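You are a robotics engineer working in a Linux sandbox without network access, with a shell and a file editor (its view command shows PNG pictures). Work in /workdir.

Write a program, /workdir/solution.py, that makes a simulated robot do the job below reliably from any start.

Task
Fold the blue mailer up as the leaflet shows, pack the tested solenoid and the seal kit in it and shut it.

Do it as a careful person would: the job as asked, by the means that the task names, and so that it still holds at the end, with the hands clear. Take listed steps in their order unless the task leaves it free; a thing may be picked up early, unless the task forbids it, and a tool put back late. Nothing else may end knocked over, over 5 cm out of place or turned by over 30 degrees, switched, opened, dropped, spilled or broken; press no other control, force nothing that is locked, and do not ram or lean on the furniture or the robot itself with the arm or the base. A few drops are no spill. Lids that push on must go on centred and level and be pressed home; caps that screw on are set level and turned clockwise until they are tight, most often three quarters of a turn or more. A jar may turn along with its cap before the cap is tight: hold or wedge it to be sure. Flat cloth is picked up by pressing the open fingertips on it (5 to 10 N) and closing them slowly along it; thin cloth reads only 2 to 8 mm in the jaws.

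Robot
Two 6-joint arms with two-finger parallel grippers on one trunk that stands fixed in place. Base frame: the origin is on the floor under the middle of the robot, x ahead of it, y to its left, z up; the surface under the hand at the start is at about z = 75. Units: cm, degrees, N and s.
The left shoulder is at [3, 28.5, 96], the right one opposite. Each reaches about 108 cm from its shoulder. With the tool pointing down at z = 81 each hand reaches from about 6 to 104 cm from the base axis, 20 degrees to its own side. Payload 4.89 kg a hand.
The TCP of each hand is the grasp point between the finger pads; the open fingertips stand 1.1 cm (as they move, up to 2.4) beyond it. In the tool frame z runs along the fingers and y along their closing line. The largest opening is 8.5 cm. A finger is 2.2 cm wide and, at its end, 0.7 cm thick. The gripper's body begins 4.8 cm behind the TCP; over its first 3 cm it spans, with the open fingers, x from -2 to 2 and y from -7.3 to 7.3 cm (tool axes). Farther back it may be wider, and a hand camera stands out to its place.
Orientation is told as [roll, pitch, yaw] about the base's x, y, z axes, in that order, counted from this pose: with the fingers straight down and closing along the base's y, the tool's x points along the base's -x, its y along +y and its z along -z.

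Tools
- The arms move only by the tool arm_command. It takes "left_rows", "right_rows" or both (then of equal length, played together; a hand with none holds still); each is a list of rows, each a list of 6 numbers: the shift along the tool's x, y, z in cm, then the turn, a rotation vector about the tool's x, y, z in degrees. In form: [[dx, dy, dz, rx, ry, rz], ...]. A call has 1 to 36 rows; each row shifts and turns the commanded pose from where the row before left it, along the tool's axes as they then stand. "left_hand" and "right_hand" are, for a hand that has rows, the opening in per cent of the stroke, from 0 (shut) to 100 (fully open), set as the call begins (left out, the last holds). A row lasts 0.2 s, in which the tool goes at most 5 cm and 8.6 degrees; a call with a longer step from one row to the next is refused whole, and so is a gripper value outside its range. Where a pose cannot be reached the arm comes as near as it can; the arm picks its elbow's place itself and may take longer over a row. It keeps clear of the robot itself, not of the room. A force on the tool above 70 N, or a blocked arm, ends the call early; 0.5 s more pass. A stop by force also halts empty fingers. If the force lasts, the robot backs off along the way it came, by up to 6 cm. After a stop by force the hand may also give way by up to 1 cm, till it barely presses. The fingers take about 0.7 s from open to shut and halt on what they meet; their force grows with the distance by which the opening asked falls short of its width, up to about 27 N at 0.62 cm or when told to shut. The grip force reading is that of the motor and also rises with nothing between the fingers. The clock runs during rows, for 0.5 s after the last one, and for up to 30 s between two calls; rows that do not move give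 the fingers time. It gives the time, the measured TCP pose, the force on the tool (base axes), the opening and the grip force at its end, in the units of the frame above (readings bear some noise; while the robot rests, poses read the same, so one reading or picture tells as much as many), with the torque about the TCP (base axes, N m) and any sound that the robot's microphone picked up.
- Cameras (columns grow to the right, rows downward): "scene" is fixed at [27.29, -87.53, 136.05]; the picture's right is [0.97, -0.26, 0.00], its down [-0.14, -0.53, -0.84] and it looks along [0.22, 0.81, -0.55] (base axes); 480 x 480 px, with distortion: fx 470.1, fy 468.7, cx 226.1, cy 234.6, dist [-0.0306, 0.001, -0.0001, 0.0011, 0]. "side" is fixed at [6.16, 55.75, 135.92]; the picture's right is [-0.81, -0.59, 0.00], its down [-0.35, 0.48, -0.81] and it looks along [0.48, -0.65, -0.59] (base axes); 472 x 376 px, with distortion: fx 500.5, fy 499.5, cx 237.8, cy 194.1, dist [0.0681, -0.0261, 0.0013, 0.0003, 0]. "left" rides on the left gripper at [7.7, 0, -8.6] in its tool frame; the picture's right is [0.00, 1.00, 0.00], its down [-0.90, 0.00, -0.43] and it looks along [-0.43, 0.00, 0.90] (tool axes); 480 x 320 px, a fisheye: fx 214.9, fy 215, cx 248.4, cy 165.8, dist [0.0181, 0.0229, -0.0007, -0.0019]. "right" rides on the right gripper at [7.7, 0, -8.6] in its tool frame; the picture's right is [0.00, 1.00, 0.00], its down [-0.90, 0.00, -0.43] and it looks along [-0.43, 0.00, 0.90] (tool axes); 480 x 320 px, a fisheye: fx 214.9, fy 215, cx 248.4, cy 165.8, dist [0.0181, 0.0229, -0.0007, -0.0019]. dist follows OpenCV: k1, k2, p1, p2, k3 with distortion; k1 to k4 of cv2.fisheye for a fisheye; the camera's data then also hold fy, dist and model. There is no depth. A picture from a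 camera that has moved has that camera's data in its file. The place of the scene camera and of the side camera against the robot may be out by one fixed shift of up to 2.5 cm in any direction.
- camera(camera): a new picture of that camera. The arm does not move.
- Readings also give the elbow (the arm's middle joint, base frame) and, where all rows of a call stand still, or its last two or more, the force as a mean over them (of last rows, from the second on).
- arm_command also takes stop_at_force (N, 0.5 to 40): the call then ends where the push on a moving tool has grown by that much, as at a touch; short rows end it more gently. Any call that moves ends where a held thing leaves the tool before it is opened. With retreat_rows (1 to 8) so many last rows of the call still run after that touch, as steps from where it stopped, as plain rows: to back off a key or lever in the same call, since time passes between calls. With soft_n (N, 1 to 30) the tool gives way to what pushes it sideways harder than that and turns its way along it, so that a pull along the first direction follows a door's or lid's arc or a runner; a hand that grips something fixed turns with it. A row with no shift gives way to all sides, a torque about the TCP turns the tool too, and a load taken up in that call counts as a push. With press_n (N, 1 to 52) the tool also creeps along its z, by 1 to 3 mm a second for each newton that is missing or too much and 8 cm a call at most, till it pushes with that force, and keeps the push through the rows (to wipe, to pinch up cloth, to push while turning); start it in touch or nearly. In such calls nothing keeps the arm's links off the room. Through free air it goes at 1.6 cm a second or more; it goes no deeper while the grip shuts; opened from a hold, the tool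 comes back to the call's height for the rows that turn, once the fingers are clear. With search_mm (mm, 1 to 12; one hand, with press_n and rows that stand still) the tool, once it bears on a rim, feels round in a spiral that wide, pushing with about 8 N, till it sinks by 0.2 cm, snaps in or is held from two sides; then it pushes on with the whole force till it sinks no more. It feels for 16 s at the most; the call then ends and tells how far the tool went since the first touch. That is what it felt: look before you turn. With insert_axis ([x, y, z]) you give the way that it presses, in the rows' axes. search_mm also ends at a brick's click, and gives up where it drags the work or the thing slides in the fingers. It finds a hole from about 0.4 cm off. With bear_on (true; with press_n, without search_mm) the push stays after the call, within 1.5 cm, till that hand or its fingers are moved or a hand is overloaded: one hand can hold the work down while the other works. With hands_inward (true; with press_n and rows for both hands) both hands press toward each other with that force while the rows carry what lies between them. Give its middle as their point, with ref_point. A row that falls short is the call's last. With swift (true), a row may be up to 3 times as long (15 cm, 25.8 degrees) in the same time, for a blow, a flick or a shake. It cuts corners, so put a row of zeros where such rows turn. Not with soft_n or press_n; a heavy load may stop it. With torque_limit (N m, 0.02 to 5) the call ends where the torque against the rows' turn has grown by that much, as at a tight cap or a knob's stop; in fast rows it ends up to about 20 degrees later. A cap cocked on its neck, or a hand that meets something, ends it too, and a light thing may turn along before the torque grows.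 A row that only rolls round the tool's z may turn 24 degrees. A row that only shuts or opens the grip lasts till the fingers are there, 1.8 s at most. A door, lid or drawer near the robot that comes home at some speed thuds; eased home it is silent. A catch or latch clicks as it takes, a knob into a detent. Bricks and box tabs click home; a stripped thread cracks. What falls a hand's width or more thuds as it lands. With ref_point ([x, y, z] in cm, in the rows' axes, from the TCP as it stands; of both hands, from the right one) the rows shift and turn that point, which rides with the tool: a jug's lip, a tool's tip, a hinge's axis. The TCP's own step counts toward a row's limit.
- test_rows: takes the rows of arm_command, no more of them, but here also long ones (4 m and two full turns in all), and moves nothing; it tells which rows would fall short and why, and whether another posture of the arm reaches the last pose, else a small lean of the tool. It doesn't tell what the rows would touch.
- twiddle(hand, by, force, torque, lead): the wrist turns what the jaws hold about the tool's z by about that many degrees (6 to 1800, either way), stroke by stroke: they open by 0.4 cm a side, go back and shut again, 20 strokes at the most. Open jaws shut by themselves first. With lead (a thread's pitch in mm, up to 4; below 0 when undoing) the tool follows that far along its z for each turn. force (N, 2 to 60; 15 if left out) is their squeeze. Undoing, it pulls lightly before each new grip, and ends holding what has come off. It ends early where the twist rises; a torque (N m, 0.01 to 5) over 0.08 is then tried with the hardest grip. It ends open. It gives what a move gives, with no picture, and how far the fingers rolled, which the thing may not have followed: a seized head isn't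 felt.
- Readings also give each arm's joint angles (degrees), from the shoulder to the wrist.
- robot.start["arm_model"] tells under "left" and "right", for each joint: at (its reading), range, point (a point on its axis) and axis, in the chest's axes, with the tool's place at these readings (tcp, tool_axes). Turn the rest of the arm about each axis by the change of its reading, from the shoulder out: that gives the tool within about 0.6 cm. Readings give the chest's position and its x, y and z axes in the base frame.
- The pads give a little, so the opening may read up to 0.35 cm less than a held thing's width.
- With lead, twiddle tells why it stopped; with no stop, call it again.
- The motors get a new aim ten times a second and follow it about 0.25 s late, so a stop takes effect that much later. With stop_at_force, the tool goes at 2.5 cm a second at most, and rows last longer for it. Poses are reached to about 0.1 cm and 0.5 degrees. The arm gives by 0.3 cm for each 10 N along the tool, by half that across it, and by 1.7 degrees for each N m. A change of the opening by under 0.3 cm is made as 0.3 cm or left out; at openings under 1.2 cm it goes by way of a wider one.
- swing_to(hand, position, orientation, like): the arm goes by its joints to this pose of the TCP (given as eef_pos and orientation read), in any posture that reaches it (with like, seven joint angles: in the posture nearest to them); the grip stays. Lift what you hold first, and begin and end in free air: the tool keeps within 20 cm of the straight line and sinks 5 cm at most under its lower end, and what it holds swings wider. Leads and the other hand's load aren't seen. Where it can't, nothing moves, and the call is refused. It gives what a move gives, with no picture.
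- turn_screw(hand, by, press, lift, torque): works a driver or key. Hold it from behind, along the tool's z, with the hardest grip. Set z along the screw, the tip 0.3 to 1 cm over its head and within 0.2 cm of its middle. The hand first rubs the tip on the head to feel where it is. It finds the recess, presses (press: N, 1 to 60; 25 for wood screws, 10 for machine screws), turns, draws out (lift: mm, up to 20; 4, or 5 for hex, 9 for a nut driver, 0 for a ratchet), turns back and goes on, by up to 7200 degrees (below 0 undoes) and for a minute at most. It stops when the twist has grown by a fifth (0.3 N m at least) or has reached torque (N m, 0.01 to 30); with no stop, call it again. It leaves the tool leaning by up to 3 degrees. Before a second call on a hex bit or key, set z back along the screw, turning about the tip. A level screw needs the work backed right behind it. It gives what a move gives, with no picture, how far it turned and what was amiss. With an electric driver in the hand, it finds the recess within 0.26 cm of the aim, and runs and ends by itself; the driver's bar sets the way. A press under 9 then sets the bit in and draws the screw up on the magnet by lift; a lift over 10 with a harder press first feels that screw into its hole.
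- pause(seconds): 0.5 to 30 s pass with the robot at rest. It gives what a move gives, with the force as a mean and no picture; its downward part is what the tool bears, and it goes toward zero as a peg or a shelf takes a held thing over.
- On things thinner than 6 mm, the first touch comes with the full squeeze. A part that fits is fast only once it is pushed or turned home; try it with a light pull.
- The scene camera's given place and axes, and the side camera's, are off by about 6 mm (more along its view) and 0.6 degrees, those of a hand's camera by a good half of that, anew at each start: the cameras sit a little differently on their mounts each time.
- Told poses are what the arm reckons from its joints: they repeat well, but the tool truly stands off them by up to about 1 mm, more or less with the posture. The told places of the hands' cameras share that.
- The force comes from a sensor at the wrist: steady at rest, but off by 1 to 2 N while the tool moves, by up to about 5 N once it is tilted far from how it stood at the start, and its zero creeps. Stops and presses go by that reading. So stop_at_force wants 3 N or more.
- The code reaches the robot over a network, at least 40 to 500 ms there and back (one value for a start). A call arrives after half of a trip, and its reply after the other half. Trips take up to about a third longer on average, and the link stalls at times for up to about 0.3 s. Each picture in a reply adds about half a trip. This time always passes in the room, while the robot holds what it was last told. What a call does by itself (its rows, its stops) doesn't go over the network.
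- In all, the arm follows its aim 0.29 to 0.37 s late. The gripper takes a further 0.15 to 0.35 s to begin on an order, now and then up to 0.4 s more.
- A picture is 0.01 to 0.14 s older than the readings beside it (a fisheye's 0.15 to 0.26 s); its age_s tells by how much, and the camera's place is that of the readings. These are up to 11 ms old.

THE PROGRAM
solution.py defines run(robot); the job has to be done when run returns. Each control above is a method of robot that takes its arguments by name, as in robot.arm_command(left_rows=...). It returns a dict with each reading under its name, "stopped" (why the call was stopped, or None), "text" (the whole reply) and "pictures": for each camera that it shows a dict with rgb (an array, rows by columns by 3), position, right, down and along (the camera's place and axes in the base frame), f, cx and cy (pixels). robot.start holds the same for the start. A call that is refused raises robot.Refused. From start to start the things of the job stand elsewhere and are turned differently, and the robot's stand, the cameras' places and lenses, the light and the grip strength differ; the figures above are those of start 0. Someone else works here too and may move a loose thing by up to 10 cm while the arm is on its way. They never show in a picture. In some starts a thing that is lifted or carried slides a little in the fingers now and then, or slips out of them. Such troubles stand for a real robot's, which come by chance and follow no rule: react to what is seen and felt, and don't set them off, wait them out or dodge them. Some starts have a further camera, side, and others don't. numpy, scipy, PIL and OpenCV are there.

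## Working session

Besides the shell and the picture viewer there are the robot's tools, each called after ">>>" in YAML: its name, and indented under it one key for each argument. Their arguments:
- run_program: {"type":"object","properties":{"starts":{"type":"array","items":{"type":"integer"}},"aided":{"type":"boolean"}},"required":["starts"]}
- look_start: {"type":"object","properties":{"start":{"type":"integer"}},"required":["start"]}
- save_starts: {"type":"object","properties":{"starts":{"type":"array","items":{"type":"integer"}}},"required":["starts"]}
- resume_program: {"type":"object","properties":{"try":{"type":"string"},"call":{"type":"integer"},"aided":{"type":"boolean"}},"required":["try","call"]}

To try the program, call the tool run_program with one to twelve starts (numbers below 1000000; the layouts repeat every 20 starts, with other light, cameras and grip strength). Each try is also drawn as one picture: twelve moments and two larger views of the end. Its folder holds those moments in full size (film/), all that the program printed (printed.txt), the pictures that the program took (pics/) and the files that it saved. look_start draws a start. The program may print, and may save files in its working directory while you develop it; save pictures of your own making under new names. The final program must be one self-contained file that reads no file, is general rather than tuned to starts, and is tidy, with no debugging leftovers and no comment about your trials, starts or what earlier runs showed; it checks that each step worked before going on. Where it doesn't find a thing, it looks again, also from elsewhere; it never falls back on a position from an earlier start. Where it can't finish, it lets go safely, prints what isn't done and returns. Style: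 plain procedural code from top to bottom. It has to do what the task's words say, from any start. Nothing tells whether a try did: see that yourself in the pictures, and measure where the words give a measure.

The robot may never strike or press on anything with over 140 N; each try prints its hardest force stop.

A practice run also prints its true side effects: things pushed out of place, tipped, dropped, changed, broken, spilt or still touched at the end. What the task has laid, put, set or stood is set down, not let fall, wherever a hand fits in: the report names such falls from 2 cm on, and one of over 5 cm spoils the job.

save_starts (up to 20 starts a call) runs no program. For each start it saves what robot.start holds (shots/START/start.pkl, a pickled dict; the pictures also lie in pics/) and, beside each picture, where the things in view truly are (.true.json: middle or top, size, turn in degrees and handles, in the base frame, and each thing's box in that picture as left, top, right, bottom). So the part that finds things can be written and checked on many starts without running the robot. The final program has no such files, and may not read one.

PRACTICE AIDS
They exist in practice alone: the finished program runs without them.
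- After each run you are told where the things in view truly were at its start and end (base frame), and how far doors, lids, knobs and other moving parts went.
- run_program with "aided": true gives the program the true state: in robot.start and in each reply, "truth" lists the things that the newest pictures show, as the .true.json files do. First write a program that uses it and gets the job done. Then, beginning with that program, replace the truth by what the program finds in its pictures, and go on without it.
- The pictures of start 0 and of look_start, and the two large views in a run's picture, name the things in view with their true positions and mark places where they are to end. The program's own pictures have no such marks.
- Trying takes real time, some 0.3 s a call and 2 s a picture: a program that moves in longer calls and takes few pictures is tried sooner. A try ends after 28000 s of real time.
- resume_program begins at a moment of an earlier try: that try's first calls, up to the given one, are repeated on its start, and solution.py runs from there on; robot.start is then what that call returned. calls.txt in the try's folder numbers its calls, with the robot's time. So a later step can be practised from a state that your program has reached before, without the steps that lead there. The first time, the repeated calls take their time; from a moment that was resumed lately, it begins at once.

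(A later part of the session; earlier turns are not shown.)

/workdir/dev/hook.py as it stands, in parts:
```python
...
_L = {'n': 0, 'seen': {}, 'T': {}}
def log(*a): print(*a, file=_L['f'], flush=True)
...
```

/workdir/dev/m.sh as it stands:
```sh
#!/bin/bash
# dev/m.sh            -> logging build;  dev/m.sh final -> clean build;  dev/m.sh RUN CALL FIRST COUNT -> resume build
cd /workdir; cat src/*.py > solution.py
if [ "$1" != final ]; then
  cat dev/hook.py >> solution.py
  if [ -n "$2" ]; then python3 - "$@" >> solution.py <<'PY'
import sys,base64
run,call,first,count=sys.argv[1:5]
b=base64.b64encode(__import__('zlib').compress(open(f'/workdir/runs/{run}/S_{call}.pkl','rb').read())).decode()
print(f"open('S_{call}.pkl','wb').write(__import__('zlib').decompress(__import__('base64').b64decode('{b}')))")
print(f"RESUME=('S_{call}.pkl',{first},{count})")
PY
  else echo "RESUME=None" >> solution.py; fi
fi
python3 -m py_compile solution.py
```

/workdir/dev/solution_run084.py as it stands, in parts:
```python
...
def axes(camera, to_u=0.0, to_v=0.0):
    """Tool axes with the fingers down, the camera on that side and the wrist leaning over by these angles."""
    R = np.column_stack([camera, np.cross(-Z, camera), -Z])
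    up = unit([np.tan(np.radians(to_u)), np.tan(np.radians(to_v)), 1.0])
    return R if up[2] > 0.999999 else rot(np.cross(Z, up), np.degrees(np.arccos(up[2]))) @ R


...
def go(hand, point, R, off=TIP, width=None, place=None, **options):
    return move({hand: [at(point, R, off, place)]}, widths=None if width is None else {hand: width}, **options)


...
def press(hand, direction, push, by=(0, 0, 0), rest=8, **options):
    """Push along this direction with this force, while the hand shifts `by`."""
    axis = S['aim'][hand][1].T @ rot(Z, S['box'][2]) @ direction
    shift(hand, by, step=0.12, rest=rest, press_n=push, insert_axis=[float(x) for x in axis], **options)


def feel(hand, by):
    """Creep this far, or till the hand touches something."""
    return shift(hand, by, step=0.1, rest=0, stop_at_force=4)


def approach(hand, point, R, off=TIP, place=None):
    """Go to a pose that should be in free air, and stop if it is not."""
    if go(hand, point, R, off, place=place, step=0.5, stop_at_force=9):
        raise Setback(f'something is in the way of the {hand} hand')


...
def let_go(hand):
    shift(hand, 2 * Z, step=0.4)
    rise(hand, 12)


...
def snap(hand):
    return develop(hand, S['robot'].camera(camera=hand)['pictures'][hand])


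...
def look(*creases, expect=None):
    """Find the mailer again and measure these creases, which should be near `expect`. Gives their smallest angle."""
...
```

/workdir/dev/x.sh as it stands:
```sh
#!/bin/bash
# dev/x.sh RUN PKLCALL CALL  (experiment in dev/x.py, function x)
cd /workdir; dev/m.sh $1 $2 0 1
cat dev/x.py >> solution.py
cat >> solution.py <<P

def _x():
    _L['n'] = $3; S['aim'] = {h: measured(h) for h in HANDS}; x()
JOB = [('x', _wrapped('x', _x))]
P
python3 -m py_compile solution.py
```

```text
truly, parts that move: blue mailer right inner wall turns from 90 (shut) to 0 (open) degrees: 0 at the start, 0 to 109 on the way, 85.9 at the end; blue mailer right back ear turns from 90 (shut) to 0 (open) degrees: 0 at the start, -77.9 to 166.2 on the way, 89.5 at the end; blue mailer right wall top turns from 90 (shut) to 0 (open) degrees: 0 at the start, -0.7 to 98.6 on the way, 93.5 at the end; blue mailer right lid wing turns from 90 (shut) to 0 (open) degrees: 0 at the start, -17.1 to 169.9 on the way, 90.6 at the end; blue mailer right outer wall turns from 90 (shut) to 0 (open) degrees: -0 at the start, -0.3 to 90.4 on the way, 89.6 at the end; blue mailer left inner wall turns from 90 (shut) to 0 (open) degrees: 0 at the start, 0 to 98.8 on the way, 96.9 at the end; blue mailer left lid wing turns from 90 (shut) to 0 (open) degrees: 0 at the start, -17.7 to 172 on the way, 91.3 at the end; blue mailer left back ear turns from 90 (shut) to 0 (open) degrees: 0 at the start, -77.9 to 167.2 on the way, 89.5 at the end
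Setback on the way to line up the blank: the seal kit is not between the fingers
The mailer is folded, packed and shut.

start 323: the program ran to its end; ended at 1023 s after 415 calls; force stops 0; side effects: none; picture: runs/085_start323/film.png
truly, at the start (base frame, cm): blue mailer middle [65.9, 3.9, 75.1], turned -140.0 degrees; tested solenoid middle [52.8, 23.9, 76.2], turned -43.0 degrees; blue mailer inside top [66.1, 3.6, 75.3], turned -140.0 degrees; seal kit middle [53.2, -21.0, 75.9], turned 94.0 degrees; blue mailer left front ear middle [69.1, 18.0, 75.1], turned to -0.0 degrees (shut 90.0, open 0.0); blue mailer right lid wing middle [68.9, -16.5, 75.1], turned to 0.0 degrees (shut 90.0, open 0.0); blue mailer front wall middle [60.2, 10.7, 75.1], turned to 0.0 degrees (shut 90.0, open 0.0); blue mailer right back ear middle [62.6, -10.2, 75.1], turned to 0.0 degrees (shut 90.0, open 0.0); red spool middle [63.5, -40.1, 77.6], turned -90.0 degrees; blue mailer left outer wall middle [75.6, 11.9, 75.1], turned to -0.0 degrees (shut 90.0, open 0.0); blue mailer left wall top middle [78.3, 14.2, 75.1], turned to 0.0 degrees (shut 90.0, open 0.0); blue mailer left inner wall middle [81.1, 16.5, 75.1], turned to 0.0 degrees (shut 90.0, open 0.0); blue spring middle [56.0, -40.1, 76.7], turned -90.0 degrees; blue mailer lid middle [77.1, -9.7, 75.1], turned to -0.0 degrees (shut 90.0, open 0.0); gold spool middle [63.5, -44.7, 77.5], turned -90.0 degrees; blue mailer right inner wall middle [50.7, -8.7, 75.1], turned to 0.0 degrees (shut 90.0, open 0.0)
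truly, at the end (base frame, cm): blue mailer middle [53.7, 1.8, 75.1], turned -90.0 degrees; tested solenoid middle [53.5, 5.2, 76.5], turned -90.0 degrees; blue mailer inside top [54.1, 1.8, 75.3], turned -90.0 degrees; seal kit middle [54.2, -0.3, 76.2], turned 0.0 degrees; blue mailer right wall top middle [53.7, -7.2, 81.6], turned to 92.7 degrees (shut 90.0, open 0.0); blue mailer left wall top middle [53.7, 10.8, 81.6], turned to 93.2 degrees (shut 90.0, open 0.0); blue mailer right lid wing middle [53.8, -6.3, 79.0], turned to 91.1 degrees (shut 90.0, open 0.0); blue mailer left lid wing middle [53.8, 10.0, 79.0], turned to 90.1 degrees (shut 90.0, open 0.0); blue mailer right back ear middle [56.8, -7.2, 78.2], turned to 89.5 degrees (shut 90.0, open 0.0); blue mailer left back ear middle [56.7, 10.8, 78.2], turned to 89.5 degrees (shut 90.0, open 0.0); blue mailer right outer wall middle [53.7, -7.5, 78.4], turned to 89.6 degrees (shut 90.0, open 0.0); blue mailer left outer wall middle [53.7, 11.2, 78.4], turned to 89.6 degrees (shut 90.0, open 0.0); blue mailer right inner wall middle [53.7, -6.8, 78.4], turned to 86.7 degrees (shut 90.0, open 0.0); blue mailer left inner wall middle [53.7, 10.5, 78.4], turned to 86.1 degrees (shut 90.0, open 0.0); blue mailer right front ear middle [50.5, -7.2, 78.3], turned to 89.5 degrees (shut 90.0, open 0.0); blue mailer left front ear middle [50.5, 10.8, 78.3], turned to 89.6 degrees (shut 90.0, open 0.0)
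truly, parts that move: blue mailer left front ear turns from 90 (shut) to 0 (open) degrees: -0 at the start, -68.1 to 171.9 on the way, 89.6 at the end; blue mailer right lid wing turns from 90 (shut) to 0 (open) degrees: 0 at the start, -17.5 to 171.7 on the way, 91.1 at the end; blue mailer front wall turns from 90 (shut) to 0 (open) degrees: 0 at the start, 0 to 160 on the way, 89.3 at the end; blue mailer right back ear turns from 90 (shut) to 0 (open) degrees: 0 at the start, -74 to 170.1 on the way, 89.5 at the end; blue mailer left outer wall turns from 90 (shut) to 0 (open) degrees: -0 at the start, -0 to 90.4 on the way, 89.6 at the end; blue mailer left wall top turns from 90 (shut) to 0 (open) degrees: 0 at the start, 0 to 99.5 on the way, 93.2 at the end; blue mailer left inner wall turns from 90 (shut) to 0 (open) degrees: 0 at the start, 0 to 109.8 on the way, 86.1 at the end; blue mailer lid turns from 90 (shut) to 0 (open) degrees: -0 at the start, -1.3 to 91.3 on the way, 91.3 at the end
The mailer is folded, packed and shut.

start 324: the program ran to its end; ended at 967 s after 401 calls; force stops 0; side effects: none; picture: runs/085_start324/film.png
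truly, at the start (base frame, cm): blue mailer middle [63.1, 1.3, 75.1], turned -111.0 degrees; tested solenoid middle [51.1, 36.8, 76.2], turned 39.0 degrees; blue mailer inside top [63.5, 1.2, 75.3], turned -111.0 degrees; seal kit middle [74.8, -27.4, 75.9], turned -106.0 degrees; red spool middle [63.5, -40.1, 77.6], turned -90.0 degrees; blue mailer right inner wall middle [56.1, -17.1, 75.1], turned to 0.0 degrees (shut 90.0, open 0.0); blue mailer right wall top middle [57.4, -13.8, 75.1], turned to 0.0 degrees (shut 90.0, open 0.0); blue spring middle [56.0, -40.1, 76.7], turned -90.0 degrees; blue mailer right back ear middle [67.2, -12.5, 75.1], turned to 0.0 degrees (shut 90.0, open 0.0); blue mailer right outer wall middle [58.7, -10.5, 75.1], turned to -0.0 degrees (shut 90.0, open 0.0); gold spool middle [63.5, -44.7, 77.5], turned -90.0 degrees; green spring middle [56.0, -44.7, 76.6], turned -90.0 degrees; blue mailer right lid wing middle [75.9, -14.8, 75.1], turned to 0.0 degrees (shut 90.0, open 0.0); black spool middle [63.5, -49.3, 77.4], turned -90.0 degrees; blue mailer right front ear middle [50.8, -6.3, 75.1], turned to -0.0 degrees (shut 90.0, open 0.0); purple spring middle [56.0, -49.3, 76.5], turned -90.0 degrees
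truly, at the end (base frame, cm): blue mailer middle [54.5, 1.8, 75.1], turned -91.0 degrees; tested solenoid middle [55.0, 5.2, 76.5], turned 89.0 degrees; blue mailer inside top [54.9, 1.8, 75.3], turned -91.0 degrees; seal kit middle [55.3, -0.3, 76.2], turned 179.0 degrees; blue mailer left wall top middle [54.7, 10.8, 81.6], turned to 92.8 degrees (shut 90.0, open 0.0); blue mailer right wall top middle [54.3, -7.3, 81.6], turned to 92.1 degrees (shut 90.0, open 0.0); blue mailer left lid wing middle [54.8, 9.9, 79.0], turned to 90.6 degrees (shut 90.0, open 0.0); blue mailer right lid wing middle [54.5, -6.4, 79.0], turned to 90.9 degrees (shut 90.0, open 0.0); blue mailer left back ear middle [57.8, 10.7, 78.2], turned to 89.5 degrees (shut 90.0, open 0.0); blue mailer left outer wall middle [54.7, 11.1, 78.4], turned to 89.6 degrees (shut 90.0, open 0.0); blue mailer right outer wall middle [54.3, -7.6, 78.4], turned to 89.6 degrees (shut 90.0, open 0.0); blue mailer left inner wall middle [54.7, 10.4, 78.4], turned to 86.5 degrees (shut 90.0, open 0.0); blue mailer right inner wall middle [54.3, -6.9, 78.4], turned to 87.3 degrees (shut 90.0, open 0.0); blue mailer left front ear middle [51.5, 10.8, 78.3], turned to 89.5 degrees (shut 90.0, open 0.0); blue mailer right front ear middle [51.2, -7.2, 78.3], turned to 89.5 degrees (shut 90.0, open 0.0); blue mailer lid middle [54.6, 1.8, 81.4], turned to 91.5 degrees (shut 90.0, open 0.0)
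truly, parts that move: blue mailer right inner wall turns from 90 (shut) to 0 (open) degrees: 0 at the start, 0 to 105.9 on the way, 87.3 at the end; blue mailer right wall top turns from 90 (shut) to 0 (open) degrees: 0 at the start, -0.7 to 98.3 on the way, 92.1 at the end; blue mailer right back ear turns from 90 (shut) to 0 (open) degrees: 0 at the start, -72.8 to 168.7 on the way, 89.5 at the end; blue mailer right outer wall turns from 90 (shut) to 0 (open) degrees: -0 at the start, -0.7 to 90.4 on the way, 89.6 at the end; blue mailer right lid wing turns from 90 (shut) to 0 (open) degrees: 0 at the start, -16.9 to 171.6 on the way, 90.9 at the end; blue mailer right front ear turns from 90 (shut) to 0 (open) degrees: -0 at the start, -75.7 to 170 on the way, 89.5 at the end; blue mailer left front ear turns from 90 (shut) to 0 (open) degrees: -0 at the start, -68.7 to 170.9 on the way, 89.5 at the end; blue mailer left inner wall turns from 90 (shut) to 0 (open) degrees: 0 at the start, 0 to 105.3 on the way, 86.5 at the end
The mailer is folded, packed and shut.

start 325: the program ran to its end; ended at 1184 s after 419 calls; force stops 0; side effects: none; picture: runs/085_start325/film.png
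truly, at the start (base frame, cm): blue mailer middle [55.3, 3.8, 75.1], turned -128.0 degrees; tested solenoid middle [60.0, 29.4, 76.2], turned -53.0 degrees; blue mailer inside top [55.6, 3.6, 75.3], turned -128.0 degrees; seal kit middle [60.3, -28.2, 75.9], turned -178.0 degrees; blue mailer right back ear middle [55.2, -10.6, 75.1], turned to 0.0 degrees (shut 90.0, open 0.0); blue mailer right lid wing middle [62.7, -15.4, 75.1], turned to 0.0 degrees (shut 90.0, open 0.0); blue mailer right wall top middle [45.4, -9.0, 75.1], turned to 0.0 degrees (shut 90.0, open 0.0); blue mailer right inner wall middle [43.2, -11.7, 75.1], turned to 0.0 degrees (shut 90.0, open 0.0); blue mailer right outer wall middle [47.6, -6.1, 75.1], turned to -0.0 degrees (shut 90.0, open 0.0); blue mailer left front ear middle [55.5, 18.3, 75.1], turned to -0.0 degrees (shut 90.0, open 0.0); blue mailer left inner wall middle [67.4, 19.4, 75.1], turned to 0.0 degrees (shut 90.0, open 0.0); blue mailer left wall top middle [65.3, 16.6, 75.1], turned to 0.0 degrees (shut 90.0, open 0.0); blue mailer left outer wall middle [63.1, 13.8, 75.1], turned to -0.0 degrees (shut 90.0, open 0.0); blue mailer back wall middle [62.3, -1.7, 75.1], turned to -0.0 degrees (shut 90.0, open 0.0); blue mailer lid middle [69.2, -7.0, 75.1], turned to -0.0 degrees (shut 90.0, open 0.0); blue mailer right front ear middle [41.3, 0.1, 75.1], turned to -0.0 degrees (shut 90.0, open 0.0)
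truly, at the end (base frame, cm): blue mailer middle [50.6, -2.8, 75.1], turned -89.0 degrees; tested solenoid middle [50.3, 0.5, 76.5], turned -89.0 degrees; blue mailer inside top [51.0, -2.8, 75.3], turned -89.0 degrees; seal kit middle [50.7, -5.0, 76.2], turned -179.0 degrees; blue mailer right wall top middle [50.7, -11.8, 81.6], turned to 92.8 degrees (shut 90.0, open 0.0); blue mailer left wall top middle [50.4, 6.2, 81.6], turned to 92.8 degrees (shut 90.0, open 0.0); blue mailer right lid wing middle [50.8, -10.9, 79.0], turned to 91.9 degrees (shut 90.0, open 0.0); blue mailer left lid wing middle [50.6, 5.3, 79.0], turned to 92.3 degrees (shut 90.0, open 0.0); blue mailer left back ear middle [53.5, 6.3, 78.2], turned to 89.5 degrees (shut 90.0, open 0.0); blue mailer right back ear middle [53.8, -11.8, 78.2], turned to 89.5 degrees (shut 90.0, open 0.0); blue mailer right outer wall middle [50.7, -12.2, 78.4], turned to 89.6 degrees (shut 90.0, open 0.0); blue mailer left outer wall middle [50.4, 6.5, 78.4], turned to 89.6 degrees (shut 90.0, open 0.0); blue mailer right inner wall middle [50.7, -11.4, 78.4], turned to 86.6 degrees (shut 90.0, open 0.0); blue mailer left inner wall middle [50.4, 5.8, 78.4], turned to 86.5 degrees (shut 90.0, open 0.0); blue mailer right front ear middle [47.5, -11.9, 78.3], turned to 89.5 degrees (shut 90.0, open 0.0); blue mailer left front ear middle [47.2, 6.1, 78.3], turned to 89.6 degrees (shut 90.0, open 0.0)
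truly, parts that move: blue mailer right back ear turns from 90 (shut) to 0 (open) degrees: 0 at the start, -78.6 to 168.6 on the way, 89.5 at the end; blue mailer right lid wing turns from 90 (shut) to 0 (open) degrees: 0 at the start, -17.4 to 171 on the way, 91.9 at the end; blue mailer right wall top turns from 90 (shut) to 0 (open) degrees: 0 at the start, 0 to 98.7 on the way, 92.8 at the end; blue mailer right inner wall turns from 90 (shut) to 0 (open) degrees: 0 at the start, 0 to 110.1 on the way, 86.6 at the end; blue mailer right outer wall turns from 90 (shut) to 0 (open) degrees: -0 at the start, -0 to 90.4 on the way, 89.6 at the end; blue mailer left front ear turns from 90 (shut) to 0 (open) degrees: -0 at the start, -68.8 to 170.7 on the way, 89.6 at the end; blue mailer left inner wall turns from 90 (shut) to 0 (open) degrees: 0 at the start, 0 to 110.2 on the way, 86.5 at the end; blue mailer left wall top turns from 90 (shut) to 0 (open) degrees: 0 at the start, -0.7 to 99.4 on the way, 92.8 at the end
Setback on the way to pack the solenoid: the solenoid is not between the fingers
The mailer is folded, packed and shut.

start 326: the program ran to its end; ended at 1204 s after 421 calls; force stops 0; side effects: none; picture: runs/085_start326/film.png
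truly, at the start (base frame, cm): blue mailer middle [56.8, 2.4, 75.1], turned 23.0 degrees; tested solenoid middle [47.4, 38.1, 76.2], turned -131.0 degrees; blue mailer inside top [56.6, 2.7, 75.3], turned 23.0 degrees; seal kit middle [73.4, -15.5, 75.9], turned 167.0 degrees; blue mailer tuck flap middle [46.7, 26.4, 75.1], turned to -0.0 degrees (shut 90.0, open 0.0); blue mailer left front ear middle [49.6, -10.2, 75.1], turned to -0.0 degrees (shut 90.0, open 0.0); blue mailer right lid wing middle [59.7, 22.8, 75.1], turned to 0.0 degrees (shut 90.0, open 0.0); blue mailer lid middle [49.9, 18.6, 75.1], turned to -0.0 degrees (shut 90.0, open 0.0); blue mailer front wall middle [60.2, -5.8, 75.1], turned to 0.0 degrees (shut 90.0, open 0.0); blue mailer left outer wall middle [45.2, -2.5, 75.1], turned to -0.0 degrees (shut 90.0, open 0.0); blue mailer left wall top middle [41.9, -3.9, 75.1], turned to -0.0 degrees (shut 90.0, open 0.0); blue mailer right back ear middle [64.0, 14.9, 75.1], turned to 0.0 degrees (shut 90.0, open 0.0); blue mailer left inner wall middle [38.6, -5.3, 75.1], turned to 0.0 degrees (shut 90.0, open 0.0); blue mailer back wall middle [53.3, 10.6, 75.1], turned to -0.0 degrees (shut 90.0, open 0.0); blue mailer left lid wing middle [40.2, 14.5, 75.1], turned to 0.0 degrees (shut 90.0, open 0.0); red spool middle [53.5, -40.1, 77.6], turned -90.0 degrees
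truly, at the end (base frame, cm): blue mailer middle [50.7, 2.0, 75.1], turned -90.0 degrees; tested solenoid middle [50.6, 5.4, 76.5], turned -89.0 degrees; blue mailer inside top [51.1, 2.0, 75.3], turned -90.0 degrees; seal kit middle [50.9, -0.2, 76.2], turned -179.0 degrees; blue mailer left wall top middle [50.6, 11.0, 81.6], turned to 93.2 degrees (shut 90.0, open 0.0); blue mailer right wall top middle [50.7, -7.0, 81.6], turned to 92.7 degrees (shut 90.0, open 0.0); blue mailer left lid wing middle [50.7, 10.1, 79.0], turned to 93.1 degrees (shut 90.0, open 0.0); blue mailer left back ear middle [53.7, 11.0, 78.2], turned to 89.5 degrees (shut 90.0, open 0.0); blue mailer right lid wing middle [50.8, -6.2, 79.0], turned to 91.2 degrees (shut 90.0, open 0.0); blue mailer left outer wall middle [50.6, 11.4, 78.4], turned to 89.6 degrees (shut 90.0, open 0.0); blue mailer right back ear middle [53.8, -7.0, 78.2], turned to 89.5 degrees (shut 90.0, open 0.0); blue mailer right outer wall middle [50.7, -7.4, 78.4], turned to 89.6 degrees (shut 90.0, open 0.0); blue mailer left inner wall middle [50.6, 10.6, 78.4], turned to 86.2 degrees (shut 90.0, open 0.0); blue mailer right inner wall middle [50.7, -6.6, 78.4], turned to 86.7 degrees (shut 90.0, open 0.0); blue mailer left front ear middle [47.4, 11.0, 78.3], turned to 89.5 degrees (shut 90.0, open 0.0); blue mailer right front ear middle [47.5, -7.0, 78.3], turned to 89.5 degrees (shut 90.0, open 0.0)
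truly, parts that move: blue mailer tuck flap turns from 90 (shut) to 0 (open) degrees: -0 at the start, -16.9 to 119.3 on the way, 88.4 at the end; blue mailer left front ear turns from 90 (shut) to 0 (open) degrees: -0 at the start, -68 to 170.5 on the way, 89.5 at the end; blue mailer right lid wing turns from 90 (shut) to 0 (open) degrees: 0 at the start, -17.7 to 169.3 on the way, 91.2 at the end; blue mailer lid turns from 90 (shut) to 0 (open) degrees: -0 at the start, -1.5 to 91.2 on the way, 91.2 at the end; blue mailer front wall turns from 90 (shut) to 0 (open) degrees: 0 at the start, 0 to 160.8 on the way, 89.2 at the end; blue mailer left outer wall turns from 90 (shut) to 0 (open) degrees: -0 at the start, -0.1 to 90.4 on the way, 89.6 at the end; blue mailer left wall top turns from 90 (shut) to 0 (open) degrees: -0 at the start, -0 to 99.4 on the way, 93.2 at the end; blue mailer right back ear turns from 90 (shut) to 0 (open) degrees: 0 at the start, -78.3 to 168.6 on the way, 89.5 at the end
The mailer is folded, packed and shut.

start 327: the program ran to its end; ended at 987 s after 400 calls; force stops 0; side effects: none; picture: runs/085_start327/film.png
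truly, at the start (base frame, cm): blue mailer middle [44.4, -5.0, 75.1], turned -93.0 degrees; tested solenoid middle [46.7, 24.2, 76.2], turned -30.0 degrees; blue mailer inside top [44.8, -5.0, 75.3], turned -93.0 degrees; seal kit middle [63.7, -37.6, 75.9], turned -158.0 degrees; blue mailer left inner wall middle [45.3, 14.7, 75.1], turned to 0.0 degrees (shut 90.0, open 0.0); blue mailer left back ear middle [53.7, 6.1, 75.1], turned to 0.0 degrees (shut 90.0, open 0.0); blue mailer left wall top middle [45.1, 11.2, 75.1], turned to 0.0 degrees (shut 90.0, open 0.0); blue mailer left lid wing middle [62.5, 4.8, 75.1], turned to 0.0 degrees (shut 90.0, open 0.0); blue mailer left outer wall middle [45.0, 7.6, 75.1], turned to -0.0 degrees (shut 90.0, open 0.0); blue mailer right lid wing middle [61.6, -16.4, 75.1], turned to 0.0 degrees (shut 90.0, open 0.0); red spool middle [48.5, -50.1, 77.6], turned -90.0 degrees; blue mailer left front ear middle [36.2, 6.9, 75.1], turned to -0.0 degrees (shut 90.0, open 0.0); blue mailer back wall middle [53.3, -5.4, 75.1], turned to -0.0 degrees (shut 90.0, open 0.0); blue mailer lid middle [62.0, -5.8, 75.1], turned to -0.0 degrees (shut 90.0, open 0.0); blue mailer right back ear middle [52.7, -16.9, 75.1], turned to 0.0 degrees (shut 90.0, open 0.0); gold spool middle [48.5, -54.7, 77.5], turned -90.0 degrees
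truly, at the end (base frame, cm): blue mailer middle [50.6, -6.7, 75.1], turned -90.0 degrees; tested solenoid middle [50.7, -3.4, 76.5], turned -91.0 degrees; blue mailer inside top [51.0, -6.7, 75.3], turned -90.0 degrees; seal kit middle [50.9, -8.8, 76.2], turned 179.0 degrees; blue mailer right wall top middle [50.5, -15.8, 81.6], turned to 91.7 degrees (shut 90.0, open 0.0); blue mailer left wall top middle [50.7, 2.3, 81.6], turned to 92.8 degrees (shut 90.0, open 0.0); blue mailer right lid wing middle [50.7, -14.9, 79.0], turned to 91.4 degrees (shut 90.0, open 0.0); blue mailer left lid wing middle [50.8, 1.4, 79.0], turned to 90.4 degrees (shut 90.0, open 0.0); blue mailer right back ear middle [53.6, -15.8, 78.2], turned to 89.5 degrees (shut 90.0, open 0.0); blue mailer left back ear middle [53.7, 2.2, 78.2], turned to 89.5 degrees (shut 90.0, open 0.0); blue mailer right outer wall middle [50.5, -16.1, 78.4], turned to 89.6 degrees (shut 90.0, open 0.0); blue mailer left outer wall middle [50.7, 2.6, 78.4], turned to 89.6 degrees (shut 90.0, open 0.0); blue mailer right inner wall middle [50.5, -15.4, 78.4], turned to 87.7 degrees (shut 90.0, open 0.0); blue mailer left inner wall middle [50.7, 1.9, 78.4], turned to 86.6 degrees (shut 90.0, open 0.0); blue mailer right front ear middle [47.4, -15.7, 78.3], turned to 89.5 degrees (shut 90.0, open 0.0); blue mailer left front ear middle [47.5, 2.3, 78.3], turned to 89.5 degrees (shut 90.0, open 0.0)
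truly, parts that move: blue mailer left inner wall turns from 90 (shut) to 0 (open) degrees: 0 at the start, 0 to 109.6 on the way, 86.6 at the end; blue mailer left back ear turns from 90 (shut) to 0 (open) degrees: 0 at the start, -77.4 to 168.4 on the way, 89.5 at the end; blue mailer left wall top turns from 90 (shut) to 0 (open) degrees: 0 at the start, -0.7 to 99.5 on the way, 92.8 at the end; blue mailer left lid wing turns from 90 (shut) to 0 (open) degrees: 0 at the start, -17.5 to 170.7 on the way, 90.4 at the end; blue mailer left outer wall turns from 90 (shut) to 0 (open) degrees: -0 at the start, -0 to 90.4 on the way, 89.6 at the end; blue mailer right lid wing turns from 90 (shut) to 0 (open) degrees: 0 at the start, -17.3 to 172 on the way, 91.4 at the end; blue mailer left front ear turns from 90 (shut) to 0 (open) degrees: -0 at the start, -67.7 to 170.7 on the way, 89.5 at the end; blue mailer back wall turns from 90 (shut) to 0 (open) degrees: -0 at the start, -0 to 163.1 on the way, 91 at the end
The mailer is folded, packed and shut.

start 328: the program ran to its end; ended at 1062 s after 414 calls; force stops 0; side effects: none; picture: runs/085_start328/film.png
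truly, at the start (base frame, cm): blue mailer middle [43.8, -3.7, 75.1], turned -97.0 degrees; tested solenoid middle [63.5, 21.4, 76.2], turned 4.0 degrees; blue mailer inside top [44.1, -3.7, 75.3], turned -97.0 degrees; seal kit middle [53.6, -26.7, 75.9], turned -128.0 degrees; red spool middle [48.5, -45.1, 77.6], turned -90.0 degrees; gold spool middle [48.5, -49.7, 77.5], turned -90.0 degrees; blue mailer right lid wing middle [60.1, -16.2, 75.1], turned to 0.0 degrees (shut 90.0, open 0.0); black spool middle [48.5, -54.3, 77.4], turned -90.0 degrees; blue spring middle [41.0, -45.1, 76.7], turned -90.0 degrees; blue mailer right back ear middle [51.2, -16.1, 75.1], turned to 0.0 degrees (shut 90.0, open 0.0); blue mailer left lid wing middle [62.5, 4.9, 75.1], turned to 0.0 degrees (shut 90.0, open 0.0); blue mailer left inner wall middle [46.0, 15.9, 75.1], turned to 0.0 degrees (shut 90.0, open 0.0); green spring middle [41.0, -49.7, 76.6], turned -90.0 degrees; blue mailer left back ear middle [53.8, 6.8, 75.1], turned to 0.0 degrees (shut 90.0, open 0.0); silver spool middle [48.5, -58.9, 77.3], turned -90.0 degrees; blue mailer right inner wall middle [41.5, -23.2, 75.1], turned to 0.0 degrees (shut 90.0, open 0.0)
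truly, at the end (base frame, cm): blue mailer middle [50.4, -2.2, 75.1], turned -90.0 degrees; tested solenoid middle [50.6, 1.4, 76.5], turned 90.0 degrees; blue mailer inside top [50.8, -2.2, 75.3], turned -90.0 degrees; seal kit middle [50.7, -4.3, 76.2], turned 180.0 degrees; blue mailer right wall top middle [50.5, -11.2, 81.6], turned to 93.1 degrees (shut 90.0, open 0.0); blue mailer left wall top middle [50.4, 6.8, 81.6], turned to 94.1 degrees (shut 90.0, open 0.0); blue mailer right lid wing middle [50.6, -10.3, 79.0], turned to 91.5 degrees (shut 90.0, open 0.0); blue mailer left lid wing middle [50.6, 6.1, 79.0], turned to 89.2 degrees (shut 90.0, open 0.0); blue mailer right back ear middle [53.6, -11.2, 78.2], turned to 89.5 degrees (shut 90.0, open 0.0); blue mailer left back ear middle [53.5, 6.8, 78.2], turned to 89.5 degrees (shut 90.0, open 0.0); blue mailer right outer wall middle [50.5, -11.5, 78.4], turned to 89.6 degrees (shut 90.0, open 0.0); blue mailer left outer wall middle [50.4, 7.2, 78.4], turned to 89.6 degrees (shut 90.0, open 0.0); blue mailer right inner wall middle [50.5, -10.8, 78.4], turned to 86.2 degrees (shut 90.0, open 0.0); blue mailer left inner wall middle [50.4, 6.5, 78.4], turned to 85.2 degrees (shut 90.0, open 0.0); blue mailer right front ear middle [47.3, -11.2, 78.3], turned to 89.5 degrees (shut 90.0, open 0.0); blue mailer left front ear middle [47.3, 6.8, 78.3], turned to 89.5 degrees (shut 90.0, open 0.0)
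truly, parts that move: blue mailer right lid wing turns from 90 (shut) to 0 (open) degrees: 0 at the start, -17.2 to 171.3 on the way, 91.5 at the end; blue mailer right back ear turns from 90 (shut) to 0 (open) degrees: 0 at the start, -77.7 to 169 on the way, 89.5 at the end; blue mailer left lid wing turns from 90 (shut) to 0 (open) degrees: 0 at the start, -17.4 to 166.9 on the way, 89.2 at the end; blue mailer left inner wall turns from 90 (shut) to 0 (open) degrees: 0 at the start, 0 to 106.9 on the way, 85.2 at the end; blue mailer left back ear turns from 90 (shut) to 0 (open) degrees: 0 at the start, -77.7 to 167.2 on the way, 89.5 at the end; blue mailer right inner wall turns from 90 (shut) to 0 (open) degrees: 0 at the start, 0 to 100.7 on the way, 86.2 at the end; blue mailer left wall top turns from 90 (shut) to 0 (open) degrees: 0 at the start, -0.7 to 99.5 on the way, 94.1 at the end; blue mailer lid turns from 90 (shut) to 0 (open) degrees: -0 at the start, -1.4 to 91.5 on the way, 91.5 at the end
The mailer is folded, packed and shut.

start 329: the program ran to its end; ended at 955 s after 396 calls; force stops 0; side effects: none; picture: runs/085_start329/film.png
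truly, at the start (base frame, cm): blue mailer middle [52.1, 13.4, 75.1], turned -81.0 degrees; tested solenoid middle [64.6, 39.6, 76.2], turned -103.0 degrees; blue mailer inside top [52.5, 13.5, 75.3], turned -81.0 degrees; seal kit middle [57.9, -23.3, 75.9], turned 131.0 degrees; blue mailer right inner wall middle [55.0, -6.1, 75.1], turned to 0.0 degrees (shut 90.0, open 0.0); blue mailer right wall top middle [54.5, -2.6, 75.1], turned to 0.0 degrees (shut 90.0, open 0.0); blue mailer right outer wall middle [54.0, 1.0, 75.1], turned to -0.0 degrees (shut 90.0, open 0.0); blue mailer right front ear middle [45.2, 0.7, 75.1], turned to -0.0 degrees (shut 90.0, open 0.0); blue mailer right back ear middle [62.5, 3.4, 75.1], turned to 0.0 degrees (shut 90.0, open 0.0); blue mailer left inner wall middle [49.1, 32.9, 75.1], turned to 0.0 degrees (shut 90.0, open 0.0); blue mailer left wall top middle [49.7, 29.4, 75.1], turned to 0.0 degrees (shut 90.0, open 0.0); blue mailer left outer wall middle [50.2, 25.9, 75.1], turned to -0.0 degrees (shut 90.0, open 0.0); blue mailer left back ear middle [59.0, 26.1, 75.1], turned to 0.0 degrees (shut 90.0, open 0.0); blue mailer right lid wing middle [71.1, 5.6, 75.1], turned to 0.0 degrees (shut 90.0, open 0.0); blue mailer left front ear middle [41.7, 23.5, 75.1], turned to -0.0 degrees (shut 90.0, open 0.0); blue mailer front wall middle [43.3, 12.1, 75.1], turned to 0.0 degrees (shut 90.0, open 0.0)
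truly, at the end (base frame, cm): blue mailer middle [50.5, 7.1, 75.1], turned -91.0 degrees; tested solenoid middle [50.6, 10.5, 76.5], turned -91.0 degrees; blue mailer inside top [50.9, 7.1, 75.3], turned -91.0 degrees; seal kit middle [51.1, 5.0, 76.2], turned 179.0 degrees; blue mailer left wall top middle [50.6, 16.1, 81.6], turned to 94.1 degrees (shut 90.0, open 0.0); blue mailer right wall top middle [50.4, -1.9, 81.6], turned to 92.6 degrees (shut 90.0, open 0.0); blue mailer left lid wing middle [50.7, 15.2, 79.0], turned to 91.2 degrees (shut 90.0, open 0.0); blue mailer right lid wing middle [50.6, -1.0, 79.0], turned to 91.7 degrees (shut 90.0, open 0.0); blue mailer left back ear middle [53.7, 16.1, 78.2], turned to 89.5 degrees (shut 90.0, open 0.0); blue mailer left outer wall middle [50.6, 16.4, 78.4], turned to 89.6 degrees (shut 90.0, open 0.0); blue mailer right back ear middle [53.5, -2.0, 78.2], turned to 89.5 degrees (shut 90.0, open 0.0); blue mailer right outer wall middle [50.4, -2.3, 78.4], turned to 89.6 degrees (shut 90.0, open 0.0); blue mailer left inner wall middle [50.6, 15.7, 78.4], turned to 85.2 degrees (shut 90.0, open 0.0); blue mailer right inner wall middle [50.4, -1.6, 78.4], turned to 86.8 degrees (shut 90.0, open 0.0); blue mailer left front ear middle [47.4, 16.1, 78.3], turned to 89.7 degrees (shut 90.0, open 0.0); blue mailer right front ear middle [47.3, -1.9, 78.3], turned to 89.5 degrees (shut 90.0, open 0.0)
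truly, parts that move: blue mailer right inner wall turns from 90 (shut) to 0 (open) degrees: 0 at the start, 0 to 103.8 on the way, 86.8 at the end; blue mailer right wall top turns from 90 (shut) to 0 (open) degrees: 0 at the start, -0.7 to 97.9 on the way, 92.6 at the end; blue mailer right outer wall turns from 90 (shut) to 0 (open) degrees: -0 at the start, -1.2 to 90.4 on the way, 89.6 at the end; blue mailer right front ear turns from 90 (shut) to 0 (open) degrees: -0 at the start, -74.7 to 170.1 on the way, 89.5 at the end; blue mailer right back ear turns from 90 (shut) to 0 (open) degrees: 0 at the start, -77.2 to 167.9 on the way, 89.5 at the end; blue mailer left inner wall turns from 90 (shut) to 0 (open) degrees: 0 at the start, 0 to 99.2 on the way, 85.2 at the end; blue mailer left wall top turns from 90 (shut) to 0 (open) degrees: 0 at the start, 0 to 99.3 on the way, 94.1 at the end; blue mailer left outer wall turns from 90 (shut) to 0 (open) degrees: -0 at the start, -0.1 to 90.4 on the way, 89.6 at the end
The mailer is folded, packed and shut.
```

```bash
cd /workdir; for d in runs/085*; do echo "$d: $(grep -c click $d/log.txt) $(grep click $d/log.txt | sed 's/^#[0-9]* [a-z_.]*\.\([a-z_]*\.[a-z_]*\) /\1 /' | cut -c1-130 | tr '\n' ';')"; done; echo; grep -n '==' runs/085_start322/log.txt; awk '/== roll the side/,/== pack the sol/' runs/085_start322/log.txt | grep -v -E 'rise|snap' | tail -42 | cut -c1-170
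```

```text
runs/085_start320: 2 #256 sides.side_wall | r 9.2,-1.6,1.6 F-2,-1,9 w1.28 !!HEARD click, click;#305 sides.side_wall | l -9.2,-1.6,1.4 F0,1,5 w1.24 !!HEARD click, click;
runs/085_start321: 2 #257 sides.side_wall | r 9.2,-1.6,1.0 F-1,-0,-0 w1.15 !!STOP stopped in row 5 (right hand): the held thing left the tool; the comm;#306 sides.side_wall | l -9.1,-1.5,1.5 F-0,-1,7 w1.25 !!HEARD click, click;
runs/085_start322: 2 #272 sides.side_wall | r 9.2,-1.5,1.7 F-1,-1,12 w1.29 !!HEARD click, click;#318 sides.side_wall | l -9.0,-1.6,2.0 F-0,0,0 w1.4 !!STOP stopped in row 4 (left hand): the held thing left the tool; the command;
runs/085_start323: 2 #254 sides.side_wall | r 9.2,-1.6,1.5 F1,-1,5 w1.23 !!HEARD click, click;side_wall.feel | l -8.9,0.0,7.1 F0,0,1 touch !!HEARD click, click;
runs/085_start324: 2 #240 sides.side_wall | r 9.2,-1.6,1.4 F-1,0,6 w1.28 !!HEARD click, click;#288 sides.side_wall | l -9.2,-1.7,1.8 F-1,-0,0 w1.24 !!HEARD click, click;
runs/085_start325: 2 #240 sides.side_wall | r 9.3,-1.5,1.3 F-3,1,5 w1.24 !!HEARD click, click;side_wall.feel | l -9.0,0.0,7.1 F0,0,2 touch !!HEARD click, click;
runs/085_start326: 2 #257 sides.side_wall | r 9.2,-1.6,1.5 F-1,-0,8 w1.27 !!HEARD click, click;#306 sides.side_wall | l -9.2,-1.6,1.4 F-2,-1,6 w1.25 !!HEARD click, click;
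runs/085_start327: 2 side_wall.feel | r 8.9,0.0,7.1 F1,1,2 touch !!HEARD click, click;side_wall.feel | l -9.0,-0.0,7.1 F-0,-0,1 touch !!HEARD click, click;
runs/085_start328: 2 #254 sides.side_wall | r 9.2,-1.6,1.9 F-1,-1,0 w1.24 !!STOP stopped in row 1 (right hand): the held thing left the tool; the comma;#303 sides.side_wall | l -9.2,-1.5,1.5 F-2,-2,10 w1.24 !!HEARD click, click;
runs/085_start329: 2 #237 sides.side_wall | r 9.1,-1.5,1.4 F-1,1,5 w1.24 !!HEARD click, click;#283 sides.side_wall | l -8.9,-1.6,1.8 F0,-0,1 w1.95 !!HEARD click, click;

1:== find the mailer and the things to pack 0
18:== line up the blank 10
58:== line up the blank 45
102:== fold the back wall up 82
160:== fold the front wall up 135
217:== fold the ears in 188
271:== roll the side walls 237
376:== pack the solenoid 337
404:== pack the seal kit 359
432:== fold the lid's wings 381
461:== shut the lid 407
#291 sides.side_wall.hold_front.hold_front.find_edge.feel | l -25.0,0.0,-0.0 F0,1,1 touch
#292 sides.side_wall.hold_front.hold_front.find_edge | l -25.0,0.0,-0.0 F0,0,1
#293 sides.side_wall.hold_front.hold_front.find_edge.feel | l -23.2,0.0,0.0 F-2,0,0 touch
#294 sides.side_wall.hold_front.hold_front | l -24.8,-0.0,1.0 F-0,-0,-0
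  @@ felt None
#297 sides.side_wall.square_back | l -13.7,5.9,18.5 F-0,0,1 w6.51
#298 sides.side_wall.square_back | l -11.5,5.9,12.5 F0,0,1 w6.51
#299 sides.side_wall.square_back.grip | l -11.5,5.9,12.5 F1,-2,1 w0.27
#300 sides.side_wall.square_back | l -11.3,7.0,12.5 F2,-3,1 w0.27
#301 sides.side_wall.square_back.grip | l -11.4,7.0,12.5 F0,-0,0 w3.47
#302 sides.side_wall.square_back | l -23.4,8.6,15.6 F1,-0,0 w3.47
#303 sides.side_wall.raise_side | l -28.0,-1.7,12.0 F0,-0,1
#304 sides.side_wall.raise_side.approach | l -25.0,-1.7,1.2 F0,0,1
#305 sides.side_wall.raise_side | r 4.3,-5.7,4.5 F-1,3,1 w0.27
#306 sides.side_wall.raise_side | l -20.6,-1.7,1.2 F0,0,1
#307 sides.side_wall.raise_side | r 3.7,-5.7,3.6 F-0,2,2 w0.27
#308 sides.side_wall.raise_side | l -16.0,-1.6,8.3 F-1,0,0
#309 sides.side_wall.raise_side | l -6.6,-1.5,9.0 F-3,-0,4
#310 sides.side_wall.raise_side | l -7.2,-1.6,8.8 F1,0,4 w1.52
#311 sides.side_wall.raise_side | l -7.8,-1.6,8.4 F2,-0,5 w3.04
#312 sides.side_wall.raise_side | l -8.5,-1.6,8.0 F1,-1,4 w4.49
#313 sides.side_wall.raise_side | l -8.0,-1.6,6.7 F-1,0,3 w4.45
#314 sides.side_wall | l -7.3,-1.6,2.9 F1,0,3 w4.45
#315 sides.side_wall | l -8.0,-1.6,1.8 F5,-1,6 w3.51
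#316 sides.side_wall | l -8.3,-1.5,2.0 F8,-2,7 w2.5
#317 sides.side_wall | l -8.6,-1.6,2.1 F8,-1,6 w1.87
#318 sides.side_wall | l -9.0,-1.6,2.0 F-0,0,0 w1.4 !!STOP stopped in row 4 (left hand): the held thing left the tool; the commanded p !!HEARD click, click
#319 sides.side_wall | l -9.2,-1.6,2.0 F5,-1,1 w1.17
#320 sides.side_wall | l -9.2,-1.6,1.4 F5,0,3 w1.17
#321 sides.side_wall.grip | l -9.1,-1.7,1.5 F-0,0,0 w3.04
#323 sides.side_wall | l -9.0,-0.0,11.0 F-1,1,1
#324 sides.side_wall.approach | l -9.0,0.0,8.0 F-1,1,4
#325 sides.side_wall.feel | l -9.0,-0.0,7.7 F-0,1,2 touch
#326 sides.side_wall.press | l -9.0,0.0,7.0 F-1,-5,31
#327 sides.side_wall.let_go | l -9.1,0.0,7.7 F-1,1,1
#329 sides.side_wall | l -21.1,-0.1,13.7 F0,1,1
#330 sides.release.grip | r 3.6,-5.7,3.4 F-1,2,2 w3.0
#331 sides.release | r 6.8,-5.7,13.4 F-1,2,1 w3.0
#332 sides.release | r 20.7,-5.7,15.9 F-1,2,1 w3.0
#335 sides.look.view_from | l -19.0,5.0,30.6 F-0,0,-0 | r 19.0,4.6,30.6 F-0,1,0
  @@ mailer [ 49.81   2.22 -89.24] err None mech None ls89 rs90 b90 0.966
== pack the solenoid 337
```

```bash
cd /workdir; cat > dev/x.py <<'EOF'
def x():
    look()
    for n, t in sorted(_L['T'].items()):
        if 'left' in n: log(n, t.get('centre'), t.get('now'))
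    out = -U; hand = 'left'
    R = axes(-V, 0, -15)
    for u, v in ((8.8, 0), (8.6, 3), (8.6, -3)):
        go(hand, u * out + 11 * Z + v * V, R, width=0)
        approach(hand, u * out + 7.9 * Z + v * V, R)
        feel(hand, -1.5 * Z)
        press(hand, -Z, 32, rest=10)
        let_go(hand)
        snap(hand)
        for n, t in sorted(_L['T'].items()):
            if 'left' in n and 'wall' in n: log(n, t.get('centre'), t.get('now'))
EOF
dev/x.sh 085_start322 337 337; python3 - <<'EOF'
import cv2,glob,numpy as np,re
ims=[]
for s in ('322','326'):
    F=[f for f in sorted(glob.glob(f'/workdir/runs/085_start{s}/pics/*.png'))]
    for x in F[-6:-4]:
        im=cv2.imread(x); b=im.astype(int); m=(b[...,0]-b[...,2]>50); r,c=np.nonzero(m[:220]); r,c=int(np.median(r)),int(np.median(c))
        r0,c0=max(r-85,0),min(max(c-85,0),310); ims.append(cv2.resize(im[r0:r0+130,c0:c0+170],None,fx=2.6,fy=2.6,interpolation=cv2.INTER_CUBIC))
cv2.imwrite('/workdir/v/a.png',np.vstack([np.hstack(ims[:2]),np.hstack(ims[2:])]))
EOF
```

```text
(no output)
```

View /workdir/v/a.png

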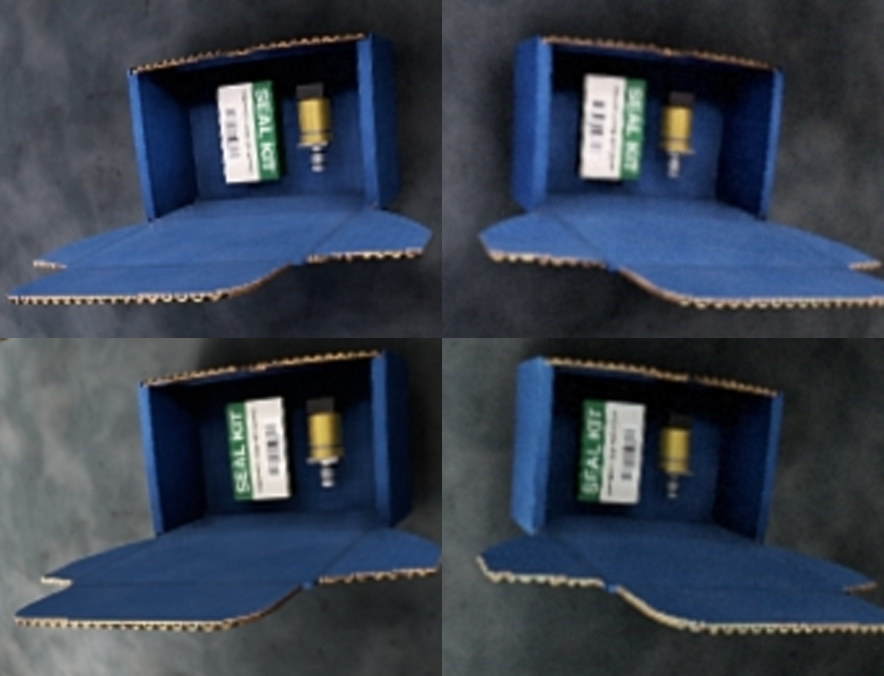

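>>> resume_program:
  try: "085_start322"
  call: 337
  aided: true

```text
start 322: the program ran to its end; ended at 887 s after 24 calls; force stops 0; side effects: none; picture: runs/086_start322/film.png
truly, at the start (base frame, cm): blue mailer middle [42.0, 6.9, 75.1], turned -91.0 degrees; tested solenoid middle [53.3, 23.4, 76.2], turned -97.0 degrees; blue mailer inside top [42.4, 6.9, 75.3], turned -91.0 degrees; seal kit middle [46.3, -26.9, 75.9], turned 48.0 degrees; blue mailer right inner wall middle [41.6, -12.8, 75.1], turned to 0.0 degrees (shut 90.0, open 0.0); blue mailer right back ear middle [50.6, -4.8, 75.1], turned to 0.0 degrees (shut 90.0, open 0.0); blue mailer right wall top middle [41.7, -9.3, 75.1], turned to 0.0 degrees (shut 90.0, open 0.0); blue mailer right lid wing middle [59.5, -4.1, 75.1], turned to 0.0 degrees (shut 90.0, open 0.0); blue mailer right outer wall middle [41.8, -5.7, 75.1], turned to -0.0 degrees (shut 90.0, open 0.0); red spool middle [43.5, -40.1, 77.6], turned -90.0 degrees; blue mailer left inner wall middle [42.5, 26.6, 75.1], turned to 0.0 degrees (shut 90.0, open 0.0); blue mailer left lid wing middle [59.9, 17.1, 75.1], turned to 0.0 degrees (shut 90.0, open 0.0); blue mailer left back ear middle [51.1, 18.2, 75.1], turned to 0.0 degrees (shut 90.0, open 0.0); blue mailer right front ear middle [33.0, -4.4, 75.1], turned to -0.0 degrees (shut 90.0, open 0.0); blue mailer left wall top middle [42.4, 23.1, 75.1], turned to 0.0 degrees (shut 90.0, open 0.0); blue mailer back wall middle [51.0, 6.7, 75.1], turned to -0.0 degrees (shut 90.0, open 0.0)
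truly, at the end (base frame, cm): blue mailer middle [49.5, 3.0, 75.2], turned -89.0 degrees; tested solenoid middle [62.6, 33.0, 76.2], turned -90.0 degrees; blue mailer inside top [49.9, 3.0, 75.3], turned -89.0 degrees; seal kit middle [62.3, -29.5, 75.9], turned 0.0 degrees; blue mailer left wall top middle [49.4, 12.0, 81.6], turned to 94.9 degrees (shut 90.0, open 0.0); blue mailer left front ear middle [46.2, 11.9, 78.3], turned to 89.5 degrees (shut 90.0, open 0.0); blue mailer left inner wall middle [49.4, 11.6, 78.4], turned to 84.6 degrees (shut 90.0, open 0.0); blue mailer left outer wall middle [49.4, 12.3, 78.4], turned to 89.6 degrees (shut 90.0, open 0.0); blue mailer left lid wing middle [55.4, 13.7, 87.2], turned to -4.7 degrees (shut 90.0, open 0.0); blue mailer left back ear middle [52.5, 12.0, 78.3], turned to 89.5 degrees (shut 90.0, open 0.0); blue mailer front wall middle [43.9, 2.9, 78.4], turned to 89.5 degrees (shut 90.0, open 0.0); blue mailer lid middle [55.4, 3.1, 87.1], turned to -1.0 degrees (shut 90.0, open 0.0); blue mailer back wall middle [55.2, 3.1, 78.4], turned to 89.4 degrees (shut 90.0, open 0.0); blue mailer tuck flap middle [55.4, 3.1, 95.5], turned to 5.0 degrees (shut 90.0, open 0.0); blue mailer right wall top middle [49.7, -6.0, 81.6], turned to 93.6 degrees (shut 90.0, open 0.0); blue mailer right inner wall middle [49.7, -5.7, 78.4], turned to 85.7 degrees (shut 90.0, open 0.0)
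truly, parts that move: blue mailer right inner wall turns from 90 (shut) to 0 (open) degrees: 0 at the start, 0 to 109 on the way, 85.7 at the end; blue mailer right back ear turns from 90 (shut) to 0 (open) degrees: 0 at the start, -77.9 to 166.2 on the way, 89.5 at the end; blue mailer right wall top turns from 90 (shut) to 0 (open) degrees: 0 at the start, -0.7 to 98.6 on the way, 93.6 at the end; blue mailer right lid wing turns from 90 (shut) to 0 (open) degrees: 0 at the start, -17.1 to 13.2 on the way, -1.9 at the end; blue mailer right outer wall turns from 90 (shut) to 0 (open) degrees: -0 at the start, -0.3 to 90.4 on the way, 89.6 at the end; blue mailer left inner wall turns from 90 (shut) to 0 (open) degrees: 0 at the start, 0 to 98.8 on the way, 84.6 at the end; blue mailer left lid wing turns from 90 (shut) to 0 (open) degrees: 0 at the start, -17.7 to 0.1 on the way, -4.7 at the end; blue mailer left back ear turns from 90 (shut) to 0 (open) degrees: 0 at the start, -77.9 to 167.2 on the way, 89.5 at the end
The mailer is folded, packed and shut.
```

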